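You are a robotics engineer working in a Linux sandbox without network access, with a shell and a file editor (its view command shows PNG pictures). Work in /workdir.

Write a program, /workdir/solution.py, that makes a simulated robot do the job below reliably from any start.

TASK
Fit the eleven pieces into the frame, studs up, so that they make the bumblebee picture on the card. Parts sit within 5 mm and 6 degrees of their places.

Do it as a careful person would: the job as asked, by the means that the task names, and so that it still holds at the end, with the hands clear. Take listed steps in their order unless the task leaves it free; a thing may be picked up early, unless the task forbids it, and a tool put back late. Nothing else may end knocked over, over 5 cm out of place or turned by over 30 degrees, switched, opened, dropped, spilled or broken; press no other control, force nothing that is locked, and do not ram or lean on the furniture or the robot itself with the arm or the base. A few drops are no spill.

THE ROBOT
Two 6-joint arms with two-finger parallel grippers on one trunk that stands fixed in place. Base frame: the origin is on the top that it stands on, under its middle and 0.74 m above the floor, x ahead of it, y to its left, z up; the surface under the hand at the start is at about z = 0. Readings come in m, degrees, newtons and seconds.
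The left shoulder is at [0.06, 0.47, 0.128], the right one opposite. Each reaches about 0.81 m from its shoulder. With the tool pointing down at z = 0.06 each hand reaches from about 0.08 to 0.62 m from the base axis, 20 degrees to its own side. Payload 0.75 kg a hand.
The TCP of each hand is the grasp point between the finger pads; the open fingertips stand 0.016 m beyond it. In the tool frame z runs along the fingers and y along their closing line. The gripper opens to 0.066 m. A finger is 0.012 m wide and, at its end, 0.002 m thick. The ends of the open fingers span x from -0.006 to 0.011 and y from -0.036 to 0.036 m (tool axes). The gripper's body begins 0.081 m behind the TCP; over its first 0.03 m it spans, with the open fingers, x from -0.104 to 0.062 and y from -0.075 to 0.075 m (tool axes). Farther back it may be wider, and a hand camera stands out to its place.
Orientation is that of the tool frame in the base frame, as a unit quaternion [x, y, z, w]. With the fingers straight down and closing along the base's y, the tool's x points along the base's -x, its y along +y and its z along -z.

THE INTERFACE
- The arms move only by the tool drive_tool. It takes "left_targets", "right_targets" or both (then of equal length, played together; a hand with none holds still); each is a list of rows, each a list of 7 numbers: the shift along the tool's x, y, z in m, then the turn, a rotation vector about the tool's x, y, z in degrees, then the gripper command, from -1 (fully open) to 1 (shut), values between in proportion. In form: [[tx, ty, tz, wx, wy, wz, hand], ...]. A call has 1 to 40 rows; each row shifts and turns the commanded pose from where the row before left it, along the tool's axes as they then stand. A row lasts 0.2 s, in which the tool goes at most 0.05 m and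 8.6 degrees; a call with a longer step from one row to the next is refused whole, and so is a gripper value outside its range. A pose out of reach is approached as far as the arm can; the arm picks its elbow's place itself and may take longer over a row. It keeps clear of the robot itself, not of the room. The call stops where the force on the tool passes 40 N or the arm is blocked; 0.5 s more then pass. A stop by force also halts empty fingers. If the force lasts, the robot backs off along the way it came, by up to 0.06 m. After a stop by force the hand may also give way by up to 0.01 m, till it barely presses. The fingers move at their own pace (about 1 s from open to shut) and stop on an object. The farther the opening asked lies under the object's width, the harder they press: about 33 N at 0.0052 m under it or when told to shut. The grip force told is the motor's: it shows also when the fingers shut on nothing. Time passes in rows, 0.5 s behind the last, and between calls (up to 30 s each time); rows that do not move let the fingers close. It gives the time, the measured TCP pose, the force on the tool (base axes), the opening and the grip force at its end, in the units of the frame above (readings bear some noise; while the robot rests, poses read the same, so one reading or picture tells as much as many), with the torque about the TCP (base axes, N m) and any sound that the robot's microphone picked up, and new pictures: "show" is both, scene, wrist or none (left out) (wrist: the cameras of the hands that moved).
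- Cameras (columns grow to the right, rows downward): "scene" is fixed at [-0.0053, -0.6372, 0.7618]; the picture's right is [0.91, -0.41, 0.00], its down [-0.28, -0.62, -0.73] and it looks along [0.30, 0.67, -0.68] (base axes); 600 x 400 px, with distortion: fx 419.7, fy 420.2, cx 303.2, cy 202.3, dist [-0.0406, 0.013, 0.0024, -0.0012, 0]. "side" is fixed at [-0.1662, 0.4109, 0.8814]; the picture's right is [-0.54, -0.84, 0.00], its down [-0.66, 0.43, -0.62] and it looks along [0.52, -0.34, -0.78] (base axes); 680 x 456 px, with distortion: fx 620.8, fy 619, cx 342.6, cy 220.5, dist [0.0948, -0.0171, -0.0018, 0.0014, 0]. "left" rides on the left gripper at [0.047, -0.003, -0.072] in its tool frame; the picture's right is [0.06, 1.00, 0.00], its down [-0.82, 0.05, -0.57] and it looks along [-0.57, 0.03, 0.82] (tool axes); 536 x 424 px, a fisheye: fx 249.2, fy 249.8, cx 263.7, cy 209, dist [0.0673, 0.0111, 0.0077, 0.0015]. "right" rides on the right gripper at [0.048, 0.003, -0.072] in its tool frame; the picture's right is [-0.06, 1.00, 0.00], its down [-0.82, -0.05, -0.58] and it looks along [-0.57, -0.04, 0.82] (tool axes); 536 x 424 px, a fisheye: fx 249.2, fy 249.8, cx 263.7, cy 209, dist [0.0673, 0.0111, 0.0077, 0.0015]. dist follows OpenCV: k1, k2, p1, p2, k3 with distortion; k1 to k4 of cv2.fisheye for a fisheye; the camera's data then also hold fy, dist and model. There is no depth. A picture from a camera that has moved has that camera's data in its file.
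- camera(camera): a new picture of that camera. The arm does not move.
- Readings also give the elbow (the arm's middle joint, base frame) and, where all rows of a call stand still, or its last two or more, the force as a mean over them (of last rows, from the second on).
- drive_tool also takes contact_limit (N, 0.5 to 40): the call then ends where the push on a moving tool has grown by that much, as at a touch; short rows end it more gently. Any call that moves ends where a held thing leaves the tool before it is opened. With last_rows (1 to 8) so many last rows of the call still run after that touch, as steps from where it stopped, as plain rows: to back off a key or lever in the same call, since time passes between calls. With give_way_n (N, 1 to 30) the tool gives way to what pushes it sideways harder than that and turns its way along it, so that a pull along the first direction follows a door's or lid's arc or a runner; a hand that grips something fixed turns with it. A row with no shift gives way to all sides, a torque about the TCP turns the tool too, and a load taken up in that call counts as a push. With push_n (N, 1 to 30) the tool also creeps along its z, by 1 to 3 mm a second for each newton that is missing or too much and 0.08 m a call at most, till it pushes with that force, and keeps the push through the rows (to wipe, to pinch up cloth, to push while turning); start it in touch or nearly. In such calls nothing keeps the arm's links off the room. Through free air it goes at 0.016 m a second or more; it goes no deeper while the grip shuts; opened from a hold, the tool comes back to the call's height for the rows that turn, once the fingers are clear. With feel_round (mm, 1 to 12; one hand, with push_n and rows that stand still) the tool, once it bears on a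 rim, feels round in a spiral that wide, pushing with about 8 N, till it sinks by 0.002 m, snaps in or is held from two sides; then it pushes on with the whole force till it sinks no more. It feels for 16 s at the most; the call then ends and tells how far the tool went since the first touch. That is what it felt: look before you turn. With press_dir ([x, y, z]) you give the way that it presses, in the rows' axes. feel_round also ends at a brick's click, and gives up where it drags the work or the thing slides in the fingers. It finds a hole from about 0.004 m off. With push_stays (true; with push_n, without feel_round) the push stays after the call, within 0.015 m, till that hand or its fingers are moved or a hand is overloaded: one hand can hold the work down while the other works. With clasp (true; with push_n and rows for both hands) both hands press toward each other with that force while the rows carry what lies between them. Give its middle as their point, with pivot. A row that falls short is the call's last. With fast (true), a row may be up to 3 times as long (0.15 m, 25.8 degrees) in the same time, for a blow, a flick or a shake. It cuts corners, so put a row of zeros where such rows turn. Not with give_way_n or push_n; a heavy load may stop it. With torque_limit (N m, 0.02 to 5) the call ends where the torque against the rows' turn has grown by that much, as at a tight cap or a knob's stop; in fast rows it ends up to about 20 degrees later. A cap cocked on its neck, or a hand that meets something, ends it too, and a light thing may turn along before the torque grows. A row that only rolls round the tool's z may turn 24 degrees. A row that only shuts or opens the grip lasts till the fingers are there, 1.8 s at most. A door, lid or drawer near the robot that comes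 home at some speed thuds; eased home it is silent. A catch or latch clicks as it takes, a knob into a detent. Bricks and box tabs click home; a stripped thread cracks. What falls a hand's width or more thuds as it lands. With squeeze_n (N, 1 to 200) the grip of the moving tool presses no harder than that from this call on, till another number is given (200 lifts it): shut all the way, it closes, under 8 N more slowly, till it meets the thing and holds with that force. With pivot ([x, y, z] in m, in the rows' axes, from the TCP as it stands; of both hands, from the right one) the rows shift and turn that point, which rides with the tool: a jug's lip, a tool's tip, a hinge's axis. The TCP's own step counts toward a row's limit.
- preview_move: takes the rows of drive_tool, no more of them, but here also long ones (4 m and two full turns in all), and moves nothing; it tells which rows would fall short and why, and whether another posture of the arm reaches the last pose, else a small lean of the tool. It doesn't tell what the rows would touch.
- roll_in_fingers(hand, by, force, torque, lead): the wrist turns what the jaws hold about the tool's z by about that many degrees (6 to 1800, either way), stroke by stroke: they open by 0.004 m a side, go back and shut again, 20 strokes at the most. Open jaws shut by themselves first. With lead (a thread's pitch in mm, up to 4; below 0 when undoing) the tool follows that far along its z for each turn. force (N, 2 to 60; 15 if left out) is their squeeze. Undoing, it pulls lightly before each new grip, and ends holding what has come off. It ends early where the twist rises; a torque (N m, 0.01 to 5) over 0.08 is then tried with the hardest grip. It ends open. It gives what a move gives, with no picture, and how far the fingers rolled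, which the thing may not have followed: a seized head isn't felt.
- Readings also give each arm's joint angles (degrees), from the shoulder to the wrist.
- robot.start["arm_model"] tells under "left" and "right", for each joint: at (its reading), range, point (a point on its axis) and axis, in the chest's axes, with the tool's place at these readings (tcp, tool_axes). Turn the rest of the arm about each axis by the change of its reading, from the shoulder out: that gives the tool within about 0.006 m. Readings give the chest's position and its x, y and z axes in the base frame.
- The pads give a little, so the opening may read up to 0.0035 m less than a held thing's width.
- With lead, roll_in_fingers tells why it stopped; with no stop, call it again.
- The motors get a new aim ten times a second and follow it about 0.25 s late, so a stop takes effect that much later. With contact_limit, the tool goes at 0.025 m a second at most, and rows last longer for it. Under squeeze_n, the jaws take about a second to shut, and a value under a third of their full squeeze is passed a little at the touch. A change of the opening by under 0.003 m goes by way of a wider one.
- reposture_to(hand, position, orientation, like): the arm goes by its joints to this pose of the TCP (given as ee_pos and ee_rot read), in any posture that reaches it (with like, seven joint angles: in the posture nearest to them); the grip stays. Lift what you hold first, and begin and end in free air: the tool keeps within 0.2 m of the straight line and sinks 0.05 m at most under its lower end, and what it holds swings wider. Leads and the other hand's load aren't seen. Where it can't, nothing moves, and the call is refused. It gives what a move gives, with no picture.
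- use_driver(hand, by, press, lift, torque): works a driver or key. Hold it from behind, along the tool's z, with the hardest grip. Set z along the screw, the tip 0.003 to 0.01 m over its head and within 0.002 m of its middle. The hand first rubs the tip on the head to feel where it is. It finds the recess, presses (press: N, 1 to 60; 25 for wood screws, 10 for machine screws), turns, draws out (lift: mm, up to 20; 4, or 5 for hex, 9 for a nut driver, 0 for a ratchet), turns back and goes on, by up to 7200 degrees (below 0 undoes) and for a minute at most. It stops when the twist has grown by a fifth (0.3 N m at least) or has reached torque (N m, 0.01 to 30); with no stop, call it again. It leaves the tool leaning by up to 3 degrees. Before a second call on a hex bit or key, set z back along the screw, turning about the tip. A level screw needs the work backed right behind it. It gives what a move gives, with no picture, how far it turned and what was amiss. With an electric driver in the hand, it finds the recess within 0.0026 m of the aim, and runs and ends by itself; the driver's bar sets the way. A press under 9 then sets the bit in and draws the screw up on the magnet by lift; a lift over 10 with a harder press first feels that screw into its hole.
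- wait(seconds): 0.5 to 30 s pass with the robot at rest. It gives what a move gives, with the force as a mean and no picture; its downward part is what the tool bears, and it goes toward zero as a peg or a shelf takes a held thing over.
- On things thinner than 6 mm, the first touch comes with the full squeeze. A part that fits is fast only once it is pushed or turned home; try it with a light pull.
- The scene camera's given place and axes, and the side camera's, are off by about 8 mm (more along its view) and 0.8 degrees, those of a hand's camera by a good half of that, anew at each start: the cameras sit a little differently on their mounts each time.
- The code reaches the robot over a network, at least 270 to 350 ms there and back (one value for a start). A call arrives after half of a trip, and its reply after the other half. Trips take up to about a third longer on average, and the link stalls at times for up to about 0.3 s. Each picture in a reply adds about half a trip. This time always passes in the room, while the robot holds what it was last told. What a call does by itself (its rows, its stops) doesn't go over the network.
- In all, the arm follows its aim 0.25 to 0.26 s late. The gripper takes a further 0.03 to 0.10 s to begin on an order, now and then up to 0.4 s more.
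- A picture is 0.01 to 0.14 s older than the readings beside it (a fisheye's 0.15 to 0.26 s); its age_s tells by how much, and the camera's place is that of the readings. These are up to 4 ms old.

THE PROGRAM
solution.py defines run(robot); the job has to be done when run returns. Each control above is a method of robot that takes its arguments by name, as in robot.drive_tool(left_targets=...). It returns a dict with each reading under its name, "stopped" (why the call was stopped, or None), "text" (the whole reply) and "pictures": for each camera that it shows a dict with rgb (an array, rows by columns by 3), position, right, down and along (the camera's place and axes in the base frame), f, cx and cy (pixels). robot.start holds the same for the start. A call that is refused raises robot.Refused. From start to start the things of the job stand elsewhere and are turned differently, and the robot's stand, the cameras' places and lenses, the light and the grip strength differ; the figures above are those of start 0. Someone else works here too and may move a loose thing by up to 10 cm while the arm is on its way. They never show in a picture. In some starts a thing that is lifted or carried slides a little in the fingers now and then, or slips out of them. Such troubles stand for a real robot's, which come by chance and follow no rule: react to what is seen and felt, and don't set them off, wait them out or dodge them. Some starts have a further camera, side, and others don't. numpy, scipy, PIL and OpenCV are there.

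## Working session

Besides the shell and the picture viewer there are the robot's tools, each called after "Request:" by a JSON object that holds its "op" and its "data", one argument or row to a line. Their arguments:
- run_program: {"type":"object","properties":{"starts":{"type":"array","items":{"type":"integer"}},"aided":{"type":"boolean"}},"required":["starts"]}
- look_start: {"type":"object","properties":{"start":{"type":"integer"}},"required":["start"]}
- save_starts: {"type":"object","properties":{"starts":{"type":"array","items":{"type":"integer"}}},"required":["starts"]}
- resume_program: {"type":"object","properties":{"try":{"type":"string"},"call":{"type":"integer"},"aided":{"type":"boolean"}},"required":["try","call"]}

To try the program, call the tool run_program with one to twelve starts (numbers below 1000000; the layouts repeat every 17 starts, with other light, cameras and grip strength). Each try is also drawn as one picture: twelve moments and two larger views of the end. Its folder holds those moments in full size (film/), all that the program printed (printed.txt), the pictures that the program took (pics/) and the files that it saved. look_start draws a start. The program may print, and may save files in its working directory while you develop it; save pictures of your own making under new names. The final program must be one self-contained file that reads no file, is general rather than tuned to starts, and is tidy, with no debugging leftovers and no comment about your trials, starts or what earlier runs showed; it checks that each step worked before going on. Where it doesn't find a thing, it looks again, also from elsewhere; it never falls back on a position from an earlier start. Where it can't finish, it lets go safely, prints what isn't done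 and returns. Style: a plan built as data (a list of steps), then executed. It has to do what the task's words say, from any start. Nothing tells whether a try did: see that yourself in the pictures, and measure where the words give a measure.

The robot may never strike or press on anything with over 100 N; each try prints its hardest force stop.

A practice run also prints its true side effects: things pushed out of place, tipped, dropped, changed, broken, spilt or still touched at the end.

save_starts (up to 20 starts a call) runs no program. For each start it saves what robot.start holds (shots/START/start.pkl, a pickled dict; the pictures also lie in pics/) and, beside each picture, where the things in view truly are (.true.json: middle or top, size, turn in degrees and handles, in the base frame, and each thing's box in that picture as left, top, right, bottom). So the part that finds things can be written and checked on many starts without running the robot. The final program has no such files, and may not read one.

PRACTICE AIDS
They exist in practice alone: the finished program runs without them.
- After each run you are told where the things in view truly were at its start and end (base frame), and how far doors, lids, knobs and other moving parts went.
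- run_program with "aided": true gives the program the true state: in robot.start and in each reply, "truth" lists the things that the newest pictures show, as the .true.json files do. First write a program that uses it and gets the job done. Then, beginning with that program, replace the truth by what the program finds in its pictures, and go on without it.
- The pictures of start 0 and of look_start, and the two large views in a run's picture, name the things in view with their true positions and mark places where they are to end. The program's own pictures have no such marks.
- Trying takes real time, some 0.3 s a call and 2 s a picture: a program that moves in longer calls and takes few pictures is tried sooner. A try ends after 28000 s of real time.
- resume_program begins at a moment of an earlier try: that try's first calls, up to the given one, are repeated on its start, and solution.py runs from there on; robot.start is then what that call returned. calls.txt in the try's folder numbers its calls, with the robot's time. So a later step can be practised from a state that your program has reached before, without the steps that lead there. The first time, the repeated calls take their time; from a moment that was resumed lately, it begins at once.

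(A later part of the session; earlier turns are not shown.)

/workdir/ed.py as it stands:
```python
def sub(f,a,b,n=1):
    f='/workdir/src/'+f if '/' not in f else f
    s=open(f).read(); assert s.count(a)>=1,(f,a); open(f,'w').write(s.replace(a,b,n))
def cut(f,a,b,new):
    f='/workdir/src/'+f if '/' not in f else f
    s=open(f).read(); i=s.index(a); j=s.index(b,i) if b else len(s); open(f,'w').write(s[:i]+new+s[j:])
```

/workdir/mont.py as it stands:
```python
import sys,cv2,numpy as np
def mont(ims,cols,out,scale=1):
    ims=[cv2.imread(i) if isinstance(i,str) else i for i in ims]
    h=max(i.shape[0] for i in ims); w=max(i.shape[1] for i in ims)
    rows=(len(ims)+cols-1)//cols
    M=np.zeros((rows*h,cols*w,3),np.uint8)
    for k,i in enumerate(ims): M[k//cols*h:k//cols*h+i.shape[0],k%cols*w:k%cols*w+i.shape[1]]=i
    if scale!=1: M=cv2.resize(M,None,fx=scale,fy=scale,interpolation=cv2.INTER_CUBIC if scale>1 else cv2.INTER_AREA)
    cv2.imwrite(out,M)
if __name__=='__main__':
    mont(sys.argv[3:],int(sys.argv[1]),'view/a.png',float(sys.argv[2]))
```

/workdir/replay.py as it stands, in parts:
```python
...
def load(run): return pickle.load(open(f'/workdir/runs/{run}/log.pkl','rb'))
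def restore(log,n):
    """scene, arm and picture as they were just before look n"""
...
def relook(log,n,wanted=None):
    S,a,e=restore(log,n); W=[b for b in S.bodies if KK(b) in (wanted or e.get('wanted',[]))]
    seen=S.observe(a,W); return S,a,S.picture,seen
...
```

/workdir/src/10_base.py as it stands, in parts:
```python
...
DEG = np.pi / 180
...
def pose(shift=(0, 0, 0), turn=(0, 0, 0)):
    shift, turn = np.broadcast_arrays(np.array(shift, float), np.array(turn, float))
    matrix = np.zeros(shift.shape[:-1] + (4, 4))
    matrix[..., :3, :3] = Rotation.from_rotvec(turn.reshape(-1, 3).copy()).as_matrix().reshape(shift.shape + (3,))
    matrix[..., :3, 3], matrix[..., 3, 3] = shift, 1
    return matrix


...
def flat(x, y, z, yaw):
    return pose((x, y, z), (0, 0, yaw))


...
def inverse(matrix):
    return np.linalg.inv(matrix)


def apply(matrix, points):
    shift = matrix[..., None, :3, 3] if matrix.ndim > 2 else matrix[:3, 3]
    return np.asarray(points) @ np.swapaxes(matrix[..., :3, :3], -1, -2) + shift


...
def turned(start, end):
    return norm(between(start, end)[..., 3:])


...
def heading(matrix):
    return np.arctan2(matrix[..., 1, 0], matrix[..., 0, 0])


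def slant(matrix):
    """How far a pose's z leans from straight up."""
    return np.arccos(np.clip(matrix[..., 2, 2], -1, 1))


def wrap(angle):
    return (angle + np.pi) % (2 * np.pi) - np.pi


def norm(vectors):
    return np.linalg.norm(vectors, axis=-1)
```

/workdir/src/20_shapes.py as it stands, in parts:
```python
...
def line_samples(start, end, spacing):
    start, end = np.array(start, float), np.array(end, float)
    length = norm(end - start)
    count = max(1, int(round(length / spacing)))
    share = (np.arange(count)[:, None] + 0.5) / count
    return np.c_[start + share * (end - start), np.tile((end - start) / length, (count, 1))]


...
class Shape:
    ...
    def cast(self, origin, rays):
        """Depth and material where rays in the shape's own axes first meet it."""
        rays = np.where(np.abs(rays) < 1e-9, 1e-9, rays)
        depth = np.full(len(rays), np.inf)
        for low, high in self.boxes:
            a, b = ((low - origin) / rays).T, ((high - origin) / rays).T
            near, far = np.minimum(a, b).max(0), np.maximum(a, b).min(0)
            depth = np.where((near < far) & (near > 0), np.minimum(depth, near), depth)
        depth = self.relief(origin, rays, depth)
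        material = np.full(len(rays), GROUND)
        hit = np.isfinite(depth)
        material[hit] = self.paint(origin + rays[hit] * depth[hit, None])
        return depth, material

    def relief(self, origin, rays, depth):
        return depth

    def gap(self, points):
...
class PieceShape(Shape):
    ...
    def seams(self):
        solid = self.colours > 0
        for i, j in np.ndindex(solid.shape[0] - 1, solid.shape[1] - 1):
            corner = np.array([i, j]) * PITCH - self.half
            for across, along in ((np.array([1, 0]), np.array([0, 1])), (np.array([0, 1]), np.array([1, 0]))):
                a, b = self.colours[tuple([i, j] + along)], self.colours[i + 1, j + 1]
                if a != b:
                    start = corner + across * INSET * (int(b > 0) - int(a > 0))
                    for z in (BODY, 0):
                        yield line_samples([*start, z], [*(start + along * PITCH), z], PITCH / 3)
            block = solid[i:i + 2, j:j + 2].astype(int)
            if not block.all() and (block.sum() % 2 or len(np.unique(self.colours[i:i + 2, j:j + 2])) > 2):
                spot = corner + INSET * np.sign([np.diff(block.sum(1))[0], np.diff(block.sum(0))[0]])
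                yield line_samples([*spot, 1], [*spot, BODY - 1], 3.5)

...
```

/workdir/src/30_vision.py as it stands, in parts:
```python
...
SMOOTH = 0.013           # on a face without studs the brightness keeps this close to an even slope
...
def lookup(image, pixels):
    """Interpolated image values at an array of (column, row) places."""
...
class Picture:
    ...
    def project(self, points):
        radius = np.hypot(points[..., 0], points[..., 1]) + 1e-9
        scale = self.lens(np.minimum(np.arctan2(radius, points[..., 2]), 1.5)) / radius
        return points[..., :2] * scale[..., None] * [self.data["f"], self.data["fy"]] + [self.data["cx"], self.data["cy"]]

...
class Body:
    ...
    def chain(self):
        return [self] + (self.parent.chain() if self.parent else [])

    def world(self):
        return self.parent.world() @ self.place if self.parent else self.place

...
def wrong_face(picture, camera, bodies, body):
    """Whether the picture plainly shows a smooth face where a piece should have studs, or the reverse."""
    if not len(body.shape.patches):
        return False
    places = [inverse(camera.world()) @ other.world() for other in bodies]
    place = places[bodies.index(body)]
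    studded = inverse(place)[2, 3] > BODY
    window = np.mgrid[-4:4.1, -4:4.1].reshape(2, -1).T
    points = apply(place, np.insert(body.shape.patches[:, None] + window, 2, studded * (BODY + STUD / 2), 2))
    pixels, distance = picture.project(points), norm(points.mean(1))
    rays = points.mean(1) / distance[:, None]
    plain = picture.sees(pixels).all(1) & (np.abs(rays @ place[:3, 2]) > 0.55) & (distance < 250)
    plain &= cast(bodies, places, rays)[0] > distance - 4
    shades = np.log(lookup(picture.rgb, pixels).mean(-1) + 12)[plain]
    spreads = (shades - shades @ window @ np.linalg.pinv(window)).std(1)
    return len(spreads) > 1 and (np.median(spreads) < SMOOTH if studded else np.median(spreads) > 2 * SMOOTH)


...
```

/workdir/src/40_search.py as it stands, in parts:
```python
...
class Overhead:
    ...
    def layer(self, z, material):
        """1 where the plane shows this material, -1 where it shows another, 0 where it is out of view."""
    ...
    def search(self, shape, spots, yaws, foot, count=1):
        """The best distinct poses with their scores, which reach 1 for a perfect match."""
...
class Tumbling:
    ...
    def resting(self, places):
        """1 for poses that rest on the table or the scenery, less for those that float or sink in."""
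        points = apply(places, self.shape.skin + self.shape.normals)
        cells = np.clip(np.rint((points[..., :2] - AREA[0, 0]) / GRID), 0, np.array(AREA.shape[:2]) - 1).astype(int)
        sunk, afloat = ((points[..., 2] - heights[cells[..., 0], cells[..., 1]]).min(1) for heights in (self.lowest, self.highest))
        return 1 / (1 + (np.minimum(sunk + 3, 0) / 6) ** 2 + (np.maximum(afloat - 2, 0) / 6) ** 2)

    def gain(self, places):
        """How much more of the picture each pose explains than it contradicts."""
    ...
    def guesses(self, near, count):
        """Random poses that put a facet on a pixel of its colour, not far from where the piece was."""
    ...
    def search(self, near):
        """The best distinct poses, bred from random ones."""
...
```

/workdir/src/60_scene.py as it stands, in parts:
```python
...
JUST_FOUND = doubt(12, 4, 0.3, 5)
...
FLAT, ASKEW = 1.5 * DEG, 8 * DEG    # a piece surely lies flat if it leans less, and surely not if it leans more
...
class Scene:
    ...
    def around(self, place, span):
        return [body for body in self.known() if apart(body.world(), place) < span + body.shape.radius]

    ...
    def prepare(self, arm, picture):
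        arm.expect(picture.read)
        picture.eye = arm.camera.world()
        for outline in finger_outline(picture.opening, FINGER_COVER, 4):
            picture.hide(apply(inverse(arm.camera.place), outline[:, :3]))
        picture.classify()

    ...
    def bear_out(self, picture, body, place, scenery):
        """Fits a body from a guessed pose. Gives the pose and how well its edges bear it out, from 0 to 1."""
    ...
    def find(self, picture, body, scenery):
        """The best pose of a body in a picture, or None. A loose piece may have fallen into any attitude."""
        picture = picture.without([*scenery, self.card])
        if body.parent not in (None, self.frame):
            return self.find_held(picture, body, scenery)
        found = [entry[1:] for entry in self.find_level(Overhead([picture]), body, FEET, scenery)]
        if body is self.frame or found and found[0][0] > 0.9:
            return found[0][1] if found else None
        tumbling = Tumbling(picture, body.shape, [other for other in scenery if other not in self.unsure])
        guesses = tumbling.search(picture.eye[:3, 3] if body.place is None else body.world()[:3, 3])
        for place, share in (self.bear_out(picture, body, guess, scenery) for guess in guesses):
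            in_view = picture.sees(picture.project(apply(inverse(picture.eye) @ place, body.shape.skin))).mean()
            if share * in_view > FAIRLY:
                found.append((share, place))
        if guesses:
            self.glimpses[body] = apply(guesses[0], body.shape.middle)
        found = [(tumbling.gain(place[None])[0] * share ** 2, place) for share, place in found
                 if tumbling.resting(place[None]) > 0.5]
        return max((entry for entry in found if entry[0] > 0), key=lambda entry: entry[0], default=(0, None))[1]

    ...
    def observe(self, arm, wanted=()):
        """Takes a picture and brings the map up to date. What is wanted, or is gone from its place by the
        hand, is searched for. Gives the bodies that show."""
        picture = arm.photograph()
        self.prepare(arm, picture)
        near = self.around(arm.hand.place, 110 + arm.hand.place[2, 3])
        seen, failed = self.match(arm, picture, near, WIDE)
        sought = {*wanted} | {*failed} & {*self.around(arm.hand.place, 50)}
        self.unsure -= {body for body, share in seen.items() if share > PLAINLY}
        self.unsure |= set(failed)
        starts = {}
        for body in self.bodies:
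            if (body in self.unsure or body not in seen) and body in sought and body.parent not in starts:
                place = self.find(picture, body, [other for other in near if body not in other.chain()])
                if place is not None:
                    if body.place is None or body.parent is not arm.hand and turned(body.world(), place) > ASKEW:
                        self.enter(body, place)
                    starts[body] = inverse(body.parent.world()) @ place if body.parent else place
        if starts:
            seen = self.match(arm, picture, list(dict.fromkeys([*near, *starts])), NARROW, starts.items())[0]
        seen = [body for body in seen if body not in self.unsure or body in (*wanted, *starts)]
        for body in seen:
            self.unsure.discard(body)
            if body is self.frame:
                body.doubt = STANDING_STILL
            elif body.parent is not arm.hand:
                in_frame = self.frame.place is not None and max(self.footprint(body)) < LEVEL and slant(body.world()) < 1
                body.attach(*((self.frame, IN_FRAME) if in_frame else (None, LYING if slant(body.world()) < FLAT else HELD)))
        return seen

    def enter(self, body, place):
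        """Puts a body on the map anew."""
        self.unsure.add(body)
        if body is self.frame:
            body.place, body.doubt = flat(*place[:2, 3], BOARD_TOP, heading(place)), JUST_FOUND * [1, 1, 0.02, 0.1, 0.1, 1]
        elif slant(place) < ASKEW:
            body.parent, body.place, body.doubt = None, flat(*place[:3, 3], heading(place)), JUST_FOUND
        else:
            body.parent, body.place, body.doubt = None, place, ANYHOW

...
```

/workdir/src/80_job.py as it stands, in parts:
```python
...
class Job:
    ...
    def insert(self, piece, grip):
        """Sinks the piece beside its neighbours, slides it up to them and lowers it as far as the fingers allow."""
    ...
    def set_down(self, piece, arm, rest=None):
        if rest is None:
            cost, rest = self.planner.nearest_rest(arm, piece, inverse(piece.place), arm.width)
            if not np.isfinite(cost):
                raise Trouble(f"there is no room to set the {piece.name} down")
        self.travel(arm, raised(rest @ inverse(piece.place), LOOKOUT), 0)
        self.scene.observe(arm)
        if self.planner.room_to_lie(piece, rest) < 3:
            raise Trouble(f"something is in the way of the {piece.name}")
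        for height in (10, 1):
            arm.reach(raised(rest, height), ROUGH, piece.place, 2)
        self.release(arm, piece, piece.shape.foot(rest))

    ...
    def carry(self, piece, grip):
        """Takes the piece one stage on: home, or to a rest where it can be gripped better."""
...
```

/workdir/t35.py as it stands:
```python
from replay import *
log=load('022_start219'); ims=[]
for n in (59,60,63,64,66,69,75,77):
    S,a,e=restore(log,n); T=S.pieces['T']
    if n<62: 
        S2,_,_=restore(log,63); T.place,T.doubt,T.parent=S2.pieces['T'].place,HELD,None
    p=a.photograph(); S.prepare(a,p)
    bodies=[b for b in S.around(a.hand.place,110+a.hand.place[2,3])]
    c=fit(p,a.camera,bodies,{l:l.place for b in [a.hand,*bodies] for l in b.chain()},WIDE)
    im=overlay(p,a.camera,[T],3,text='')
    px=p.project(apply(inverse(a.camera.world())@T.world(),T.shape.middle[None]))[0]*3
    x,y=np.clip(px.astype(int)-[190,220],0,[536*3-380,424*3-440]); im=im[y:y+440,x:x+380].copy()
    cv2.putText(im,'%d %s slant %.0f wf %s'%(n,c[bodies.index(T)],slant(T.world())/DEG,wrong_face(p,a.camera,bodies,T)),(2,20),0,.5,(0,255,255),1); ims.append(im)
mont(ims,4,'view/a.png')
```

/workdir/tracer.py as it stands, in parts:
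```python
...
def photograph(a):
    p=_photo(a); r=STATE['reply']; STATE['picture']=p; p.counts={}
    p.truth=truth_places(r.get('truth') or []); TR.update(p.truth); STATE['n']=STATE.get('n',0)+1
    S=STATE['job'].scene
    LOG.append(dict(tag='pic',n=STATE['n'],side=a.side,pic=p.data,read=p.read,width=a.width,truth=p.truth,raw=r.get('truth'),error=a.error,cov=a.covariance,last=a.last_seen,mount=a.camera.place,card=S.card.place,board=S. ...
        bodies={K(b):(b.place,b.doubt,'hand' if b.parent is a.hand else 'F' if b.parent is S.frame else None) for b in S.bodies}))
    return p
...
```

View /workdir/view/a.png

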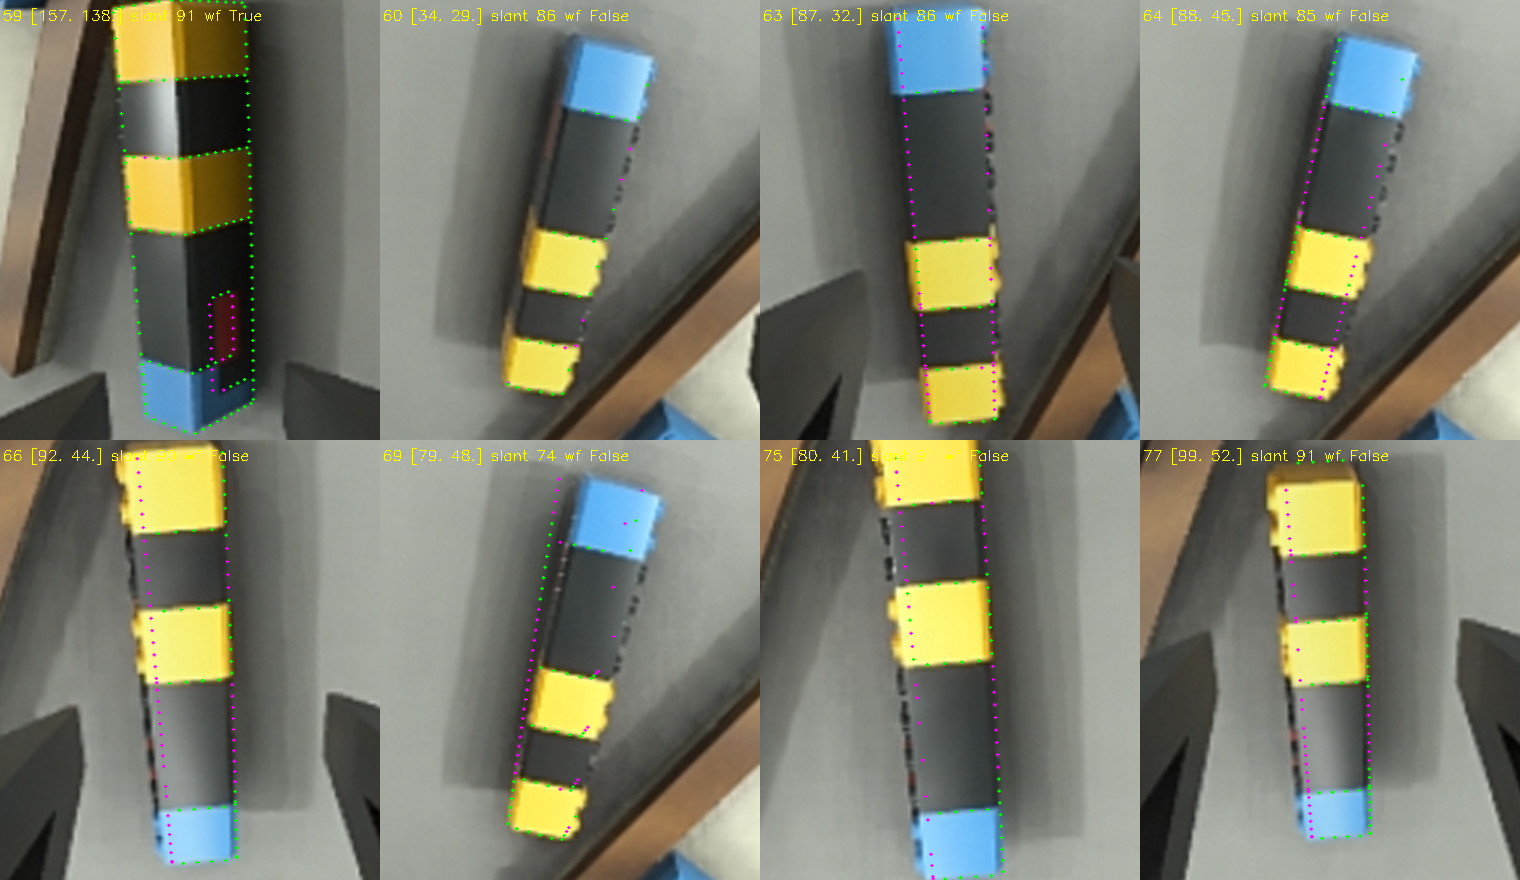

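```bash
cd /workdir && sed -n '/368.4 RIGHT/,/look#59/p' runs/022_start219/trace.txt | sed -E 's/hand moved \[[^]]*\]//; s/ +/ /g' | cut -c1-200; grep -h "RIGHT" runs/022_*/trace.txt | grep -c w18; cat > t36.py <<'E'
from replay import *
import dev
log=load('022_start219')
S,a,e=restore(log,59); T=S.pieces['T']; S2,_,_=restore(log,63); T.place,T.doubt,T.parent=S2.pieces['T'].place,HELD,None
p=a.photograph(); S.prepare(a,p); bodies=[b for b in S.around(a.hand.place,110+a.hand.place[2,3])]
c=fit(p,a.camera,bodies,{l:l.place for b in [a.hand,*bodies] for l in b.chain()},WIDE)
place=inverse(a.camera.world())@T.world(); window=np.mgrid[-4:4.1,-4:4.1].reshape(2,-1).T
points=apply(place,np.insert(T.shape.patches[:,None]+window,2,0,2)); px=p.project(points); v=lookup(p.rgb,px).mean(-1); sh=np.log(v+12)
print(v.mean(1).round(),(sh-sh@window@np.linalg.pinv(window)).std(1).round(3),(points.mean(1)/norm(points.mean(1))[:,None]@place[:3,2]).round(2))
E
OMP_NUM_THREADS=1 python t36.py
```

```text
 368.4 RIGHT T right w18 open 36 at [-12. -5. 9.] hand slant 7 lean 2 z 40 from [382. -53. 33. 89. 92.] | rest [ 388. -147. 17. 30. 45.] hand slant 45 lean -45 z 27 0.7s
 377.7 look#55 r F126/138 T52/79 O!8/8 M96/96 B100/101 off [-26.1 9.9 15.9 -91. 8.7 1.6] true [-24.7 19.1 -1. -4. ] FALLEN T at [374. -53. 34.] slant 91 true [373. -52. 35.] tilt 90 2.0s
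 382.4 reach z55: 1 steps, miss [-0.9 -0.2 -0.8 -0.4 0.3 0.1]
 382.4 look#56 r F103/105 T53/82 O!7/7 M95/95 B93/95 off [-26. 10.2 16. -90.8 8.4 1.7] true [-24.7 19.1 -1. -4. ] FALLEN T at [374. -53. 34.] slant 91 true [373. -52. 35.] tilt 90 1.8s
 388.5 reach z40: 3 steps, miss [-0.6 0.1 -0.6 0.1 -0.8 -0.1]
 390.0 grip 0 -> 17.0 33.1
 392.4 reach z60: 1 steps, miss [-0.8 0.8 1.4 0.4 0.3 0.2]
 393.4 look#57 r F112/122 T48/69 O!8/8 M97/97 B93/94 off [-27. 13.7 57.4 -89.7 9.2 2. ] true [-25.4 23.1 41. -4. ] held [ 0.2 0.2 0.3 -0.9 0.6 -0.1] 1.8s
 399.1 look#58 r F139/150 T48/72 O27/30 M!17/19 B!7/8 2.4s
 403.7 reach z27: 1 steps, miss [-0. -0.2 -0. -0.1 -0.4 0.6]
 405.7 reach z18: 1 steps, miss [-0.1 0.1 -0.6 -0.2 0.1 0.7]
 406.9 grip 26 -> 26.0 0.0
 409.4 reach z27: 1 steps, miss [ 0.2 -0.8 -0.1 0. -0.3 -0.2]
 412.2 reach z47: 1 steps, miss [ 1.4 0.2 0.6 -0.1 -0.4 0.1]
 413.2 look#59 r F155/170 G20/20 O27/28 M29/29 B!11/12 MISSING T true [ 381. -134. 21.] tilt 90 glimpse [ 386. -141. 30.] 3.9s
17
[66. 50. 66. 50.] [0.07 0.01 0.06 0.01] [0.66 0.64 0.67 0.65]
```

```bash
cd /workdir && cat > t37.py <<'E'
# all looks at fallen pieces: is it seen, and how far off (centre, tilt)
from replay import *
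import re,glob
runs=sys.argv[1:]; res=[]
for run in runs:
    log=load(run); ns=[(int(m.group(1)),m.group(2)) for l in open(f'runs/{run}/trace.txt') for m in [re.search(r'look#(\d+).*(?:FALLEN|MISSING) ([A-EG-Z]) .*tilt (\d+)',l)] if m and int(m.group(3))>60]
    out=''
    for n,k in ns[:36:1]:
        S,a,p,seen=relook(log,n); b=S.pieces[k]; e=[e for e in log if e['tag']=='pic' and e['n']==n][0]
        tr=[r for r in e['raw'] if r['name'].startswith(b.name[:-6]+' mos')][0]
        if b in seen:
            d=apply(b.world(),b.shape.middle+[0,0,.85])-np.array(tr['centre'])*1e3; t=slant(b.world())/DEG-tr['tilt']; res.append((1,norm(d),abs(t))); out+=' %d%s:%.0f/%+.0f'%(n,k,norm(d),t)
        else: res.append((0,np.nan,np.nan)); out+=' %d%s:--'%(n,k)
    print(run,out,flush=True)
res=np.array(res); print('seen %d/%d tilt err mean %.1f >10: %d'%(res[:,0].sum(),len(res),np.nanmean(res[:,2]),(res[:,2]>10).sum()))
E
export OMP_NUM_THREADS=1 OPENBLAS_NUM_THREADS=1; (python t37.py 022_start219 > o0.txt &  python t37.py 017_start207 > o1.txt; wait); cat o0.txt o1.txt
cat > e1.py <<'E'
from ed import *
sub('src/20_shapes.py','''        for low, high in self.boxes:
            a, b =''','''        for low, high in self.solid(origin):
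            a, b =''')
sub('src/20_shapes.py','''    def relief(self, origin, rays, depth):
        return depth
''','''    def solid(self, origin):
        return self.boxes

    def relief(self, origin, rays, depth):
        return depth
''')
sub('src/20_shapes.py','''    def relief(self, origin, rays, depth):
        reach =''','''    def solid(self, origin):
        """Seen from the side, the studs show as one more layer."""
        from_side = abs(origin[2] - BODY) < 0.35 * norm(origin - self.middle)
        return self.boxes + from_side * np.outer([0, STUD], Z)

    def relief(self, origin, rays, depth):
        reach =''')
sub('src/20_shapes.py','''                    for z in (BODY, 0):
                        yield line_samples([*start, z], [*(start + along * PITCH), z], PITCH / 3)
''','''                    for z, count in [(BODY, 3), (0, 3), (BODY + STUD, 1)][:2 if a and b else 3]:
                        yield line_samples([*start, z], [*(start + along * PITCH), z], PITCH / count)
''')
sub('src/30_vision.py','''    return len(spreads) > 1 and (np.median(spreads) < SMOOTH if studded else np.median(spreads) > 2 * SMOOTH)''',
'''    return len(spreads) > 1 and (np.median(spreads) < SMOOTH if studded else np.quantile(spreads, 0.25) > 2 * SMOOTH)''')
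sub('src/80_job.py','''        for height in (10, 1):
''','''        for height in (10, 1 if slant(rest) < STEEP else -1.5):     # on an edge it must not drop at all
''')
E
python e1.py; (python t37.py 022_start219 > o0.txt &  python t37.py 017_start207 > o1.txt; wait); cat o0.txt o1.txt
```

```text
022_start219  54T:2/+2 55T:2/+1 56T:2/+1 59T:-- 60T:-- 61T:-- 62T:2/-4 63T:-- 64T:-- 65T:2/+0 66T:-- 67T:2/+1 68T:1/-16 69T:-- 70T:2/+6 71T:1/-10 72T:3/-11 73T:1/+2 74T:2/+2 75T:-- 76T:2/+2 77T:-- 78T:2/+2 79T:2/+2 80T:-- 81T:2/+2 82T:-- 83T:2/+2 84T:5/-15 116S:4/-1 117S:2/-2 118S:3/-1 121S:-- 122S:7/+3 123S:1/+3 124S:1/+0
seen 24/36 tilt err mean 3.8 >10: 4
017_start207  19T:6/+2 20T:6/+3 21T:7/-17 22T:7/-16 23T:7/-15 24T:-- 25T:8/-12 26T:-- 27T:8/-10 28T:6/-10 29T:6/-10 32T:5/-5 33T:6/-8 34T:9/-19 35T:9/-18 36T:9/-17 39T:7/-1 40T:6/-1 41T:6/-1 44T:6/-1 45T:8/-15 46T:7/+6 47T:5/+5 48T:6/+4 49T:-- 51T:7/+3 52T:5/+3 53T:5/+3 56T:-- 57T:7/+4 58T:--
seen 26/31 tilt err mean 8.0 >10: 10
022_start219  54T:2/+2 55T:2/+1 56T:2/+1 59T:2/+6 60T:-- 61T:-- 62T:2/-4 63T:-- 64T:-- 65T:2/+1 66T:2/-0 67T:2/+0 68T:2/-0 69T:2/-16 70T:2/-14 71T:2/+5 72T:3/-11 73T:1/-10 74T:1/+2 75T:-- 76T:1/+2 77T:2/+1 78T:1/+2 79T:2/+2 80T:-- 81T:2/+2 82T:2/+1 83T:2/+2 84T:3/+1 116S:4/-1 117S:2/-2 118S:3/-1 121S:-- 122S:-- 123S:1/+3 124S:1/+1
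seen 28/36 tilt err mean 3.4 >10: 3
017_start207  19T:7/-1 20T:7/+2 21T:6/-11 22T:7/-16 23T:7/-16 24T:-- 25T:7/-14 26T:-- 27T:7/-6 28T:6/-10 29T:6/-10 32T:7/+5 33T:6/-3 34T:7/-7 35T:9/-18 36T:9/-16 39T:7/-1 40T:6/-1 41T:6/-1 44T:6/-1 45T:6/-1 46T:6/+2 47T:5/+5 48T:6/+4 49T:6/+3 51T:7/-2 52T:5/+3 53T:5/+3 56T:-- 57T:7/+4 58T:5/+3
seen 28/31 tilt err mean 6.0 >10: 7
```

```bash
cd /workdir && sed -i 's/for n in (59,60,63,64,66,69,75,77):/for n in (60,61,63,64,69,72,75,80):/; s/if n<62: /if True: /; s/S2,_,_=restore(log,63)/S2,_,_=restore(log,68)/' t35.py && OMP_NUM_THREADS=1 python t35.py
```

```text
(no output)
```

View /workdir/view/a.png

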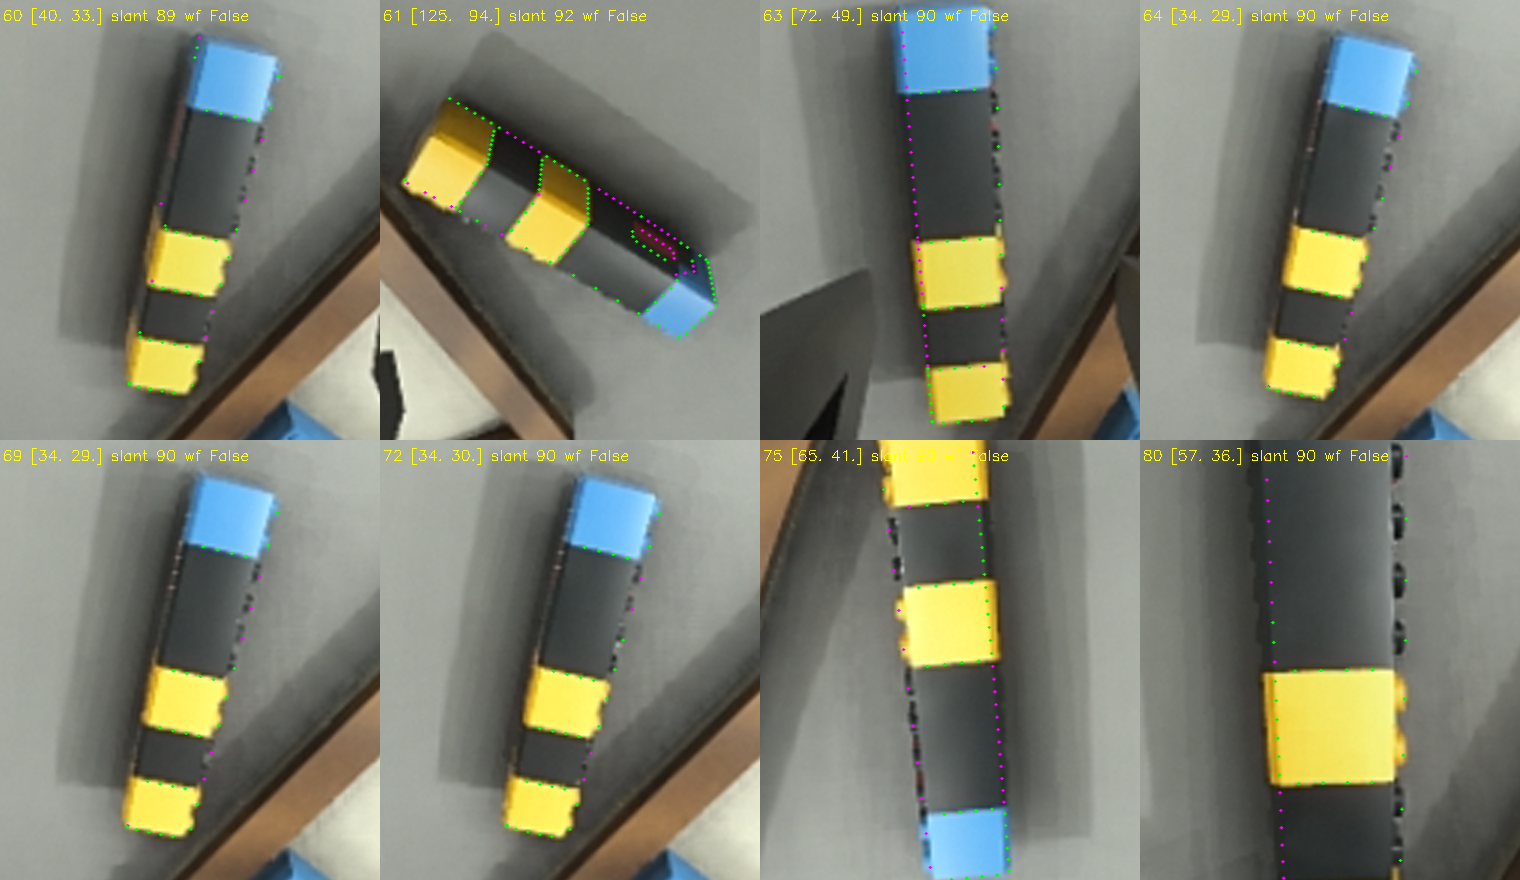

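```bash
cd /workdir && cat > t38.py <<'E'
# chained replay: the piece's belief is carried on from look to look
from replay import *
import re
res=[]
for spec in sys.argv[1:]:
    run,k,a0,a1=spec.split(':'); log=load(run); carry=None; out=''
    for n in range(int(a0),int(a1)+1):
        S,a,e=restore(log,n); b=S.pieces[k]
        tr=[r for r in e['raw'] if r['name'].startswith(b.name[:-6]+' mos')]
        if b.parent is a.hand or not tr: carry=None; continue
        if carry and norm(np.array(tr[0]['centre'])-last)<0.002: b.place,b.doubt,b.parent=carry[0],carry[1],None; S.unsure.discard(b); S.unsure|={b} if carry[2] else set()
        seen=S.observe(a,[b]); carry=b.world(),b.doubt,b in S.unsure; last=np.array(tr[0]['centre'])
        if b in seen: t=slant(b.world())/DEG-tr[0].get('tilt',0); res.append((1,abs(t))); out+=' %d:%+.0f'%(n,t)
        else: res.append((0,np.nan)); out+=' %d:--'%n
    print(spec,out,flush=True)
res=np.array(res); print('seen %d/%d tilt err mean %.1f >10: %d'%(res[:,0].sum(),len(res),np.nanmean(res[:,1]),(res[:,1]>10).sum()))
E
cat > e1.py <<'E'
from ed import *
sub('src/10_base.py','''def wrap(angle):''','''def squared(matrix):
    """The nearest pose that has one of its axes upright."""
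    up = matrix[2, :3]
    axis = np.cross(np.sign(up) * (np.abs(up) == np.abs(up).max()), up)
    return matrix @ pose(turn=axis * np.arcsin(norm(axis)) / (norm(axis) + 1e-12))


def askew(matrix):
    """How far a pose is from having one of its axes upright."""
    return turned(matrix, squared(matrix))


def wrap(angle):''')
sub('src/60_scene.py','''        elif slant(place) < ASKEW:
            body.parent, body.place, body.doubt = None, flat(*place[:3, 3], heading(place)), JUST_FOUND''','''        elif askew(place) < ASKEW:
            body.parent, body.place, body.doubt = None, squared(place), JUST_FOUND''')
sub('src/60_scene.py','''LYING if slant(body.world()) < FLAT''','''LYING if askew(body.world()) < FLAT''')
sub('src/60_scene.py','''        for place, share in (self.bear_out(picture, body, guess, scenery) for guess in guesses):
''','''        guesses += [squared(guess) for guess in guesses[:4] if FLAT < askew(guess) < 3 * ASKEW]
        for place, share in (self.bear_out(picture, body, guess, scenery) for guess in guesses):
''')
sub('src/60_scene.py','''        found = [(tumbling.gain(place[None])[0] * share ** 2, place) for share, place in found
                 if tumbling.resting(place[None]) > 0.5]''','''        found = [(tumbling.gain(place[None])[0] * (share + 0.06 * (askew(place) < ASKEW)) ** 2, place)
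                 for share, place in found if tumbling.resting(place[None]) > 0.5]''')
E
export OMP_NUM_THREADS=1 OPENBLAS_NUM_THREADS=1; A="022_start219:T:59:84 022_start219:S:116:124"; B="017_start207:T:19:58"; (python t38.py $A > o0.txt &  python t38.py $B > o1.txt; wait); cat o0.txt o1.txt; python e1.py; (python t38.py $A > o0.txt &  python t38.py $B > o1.txt; wait); cat o0.txt o1.txt
```

```text
022_start219:T:59:84  59:+6 60:+2 61:+3 62:-1 63:-- 64:-1 65:+1 66:+0 67:+0 68:-0 69:-0 70:+1 71:+1 72:+1 73:+1 74:+1 75:-0 76:+0 77:-0 78:+0 79:-0 80:-- 81:-0 82:-1 83:-1 84:-1
022_start219:S:116:124  116:-1 117:-2 118:-1 121:-- 122:-- 123:-0 124:+0
seen 29/33 tilt err mean 0.9 >10: 0
017_start207:T:19:58  19:-1 20:-1 21:-2 22:-2 23:-1 24:+0 25:+0 26:+0 27:-0 28:-0 29:-0 32:+5 33:+4 34:+4 35:+2 36:+1 39:-1 40:-1 41:-1 44:-1 45:-1 46:+2 47:+1 48:+1 51:-2 52:-- 53:-- 56:-- 57:+4 58:+3
seen 27/30 tilt err mean 1.5 >10: 0
022_start219:T:59:84  59:+0 60:+0 61:+0 62:+0 63:-- 64:+0 65:+0 66:+0 67:+0 68:+0 69:+0 70:+0 71:+0 72:+0 73:+0 74:+0 75:-- 76:+0 77:+0 78:+0 79:+0 80:+0 81:+0 82:+0 83:+0 84:+0
022_start219:S:116:124  116:+4 117:+4 118:+3 121:-- 122:-- 123:-0 124:+0
seen 29/33 tilt err mean 0.4 >10: 0
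017_start207:T:19:58  19:-0 20:-0 21:-0 22:-0 23:-0 24:+0 25:+0 26:+0 27:+0 28:+0 29:-0 32:+0 33:+0 34:+0 35:+0 36:+0 39:-0 40:-0 41:-0 44:-0 45:-0 46:+0 47:+0 48:+0 51:+0 52:+0 53:+0 56:+0 57:+0 58:+0
seen 30/30 tilt err mean 0.1 >10: 0
```

```bash
cd /workdir && ls && wc -l src/*.py && cat wrap.py && cat build.py
```

```text
__pycache__
bias.py
build.py
cam0.py
colours.pkl
design.py
dev.py
digest.py
e1.py
ed.py
ex.py
ex2.py
final.py
find0.pkl
find1.pkl
fing0.py
fing1.py
fingdata.pkl
k0.pkl
k1.pkl
keep.pkl
kin0.py
mont.py
o0.txt
o1.txt
old
p.out
pics
plain.py
replay.py
runs
shots
solution.py
src
start0
t1.pkl
t1.py
t10.py
t11.py
t12.py
t13.py
t14.py
t15.py
t16.py
t17.py
t18.py
t19.py
t2.py
t20.py
t21.py
t22.py
t23.py
t24.py
t25.py
t26.py
t27.py
t28.py
t29.py
t3.py
t30.py
t31.py
t32.py
t33.py
t34.py
t35.py
t36.py
t37.py
t38.py
t4.py
t5.py
t6.py
t7.py
t8.py
t9.py
tab.py
tracer.py
tumbled.pkl
view
wrap.py
x0.pkl
x1.pkl
  148 src/10_base.py
  205 src/20_shapes.py
  315 src/30_vision.py
  119 src/40_search.py
  221 src/50_arm.py
  251 src/60_scene.py
  266 src/70_plan.py
  337 src/80_job.py
 1862 total
import sys; sys.path.insert(0,'/workdir')
import tracer, numpy as np
def faults(start):
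    r=np.random.default_rng(start); F={}
    a,b,c,d,e=map(str,r.permutation(list('NPOBMTGLSCH'))[:5])
    F[a]=('tumble',round(r.uniform(.6,1),2),int(r.uniform(50,85)),int(r.choice([0,90,-90])),int(r.uniform(80,110)))
    F[b]=('route',round(r.uniform(.5,.98),2))
    if start%2: F[c]=('at',*r.uniform(-25,25,2).round().tolist(),60,round(r.uniform(-8,8)))
    else: F[c]=('at',*r.uniform(-7,7,2).round().tolist(),22,round(r.uniform(-3,3)))
    if start%3==0: F[d]=('shove',round(r.uniform(-70,20)),round(r.uniform(-70,70)))
    return F
def run(robot):
    tracer.main(robot,faults=faults)
import glob,sys
s='\n\n\n'.join(open(f).read().strip('\n') for f in sorted(glob.glob('/workdir/src/*.py')))+'\n'
open(sys.argv[1] if len(sys.argv)>1 else '/workdir/solution.py','w').write(s); print(s.count('\n'),'lines')
```

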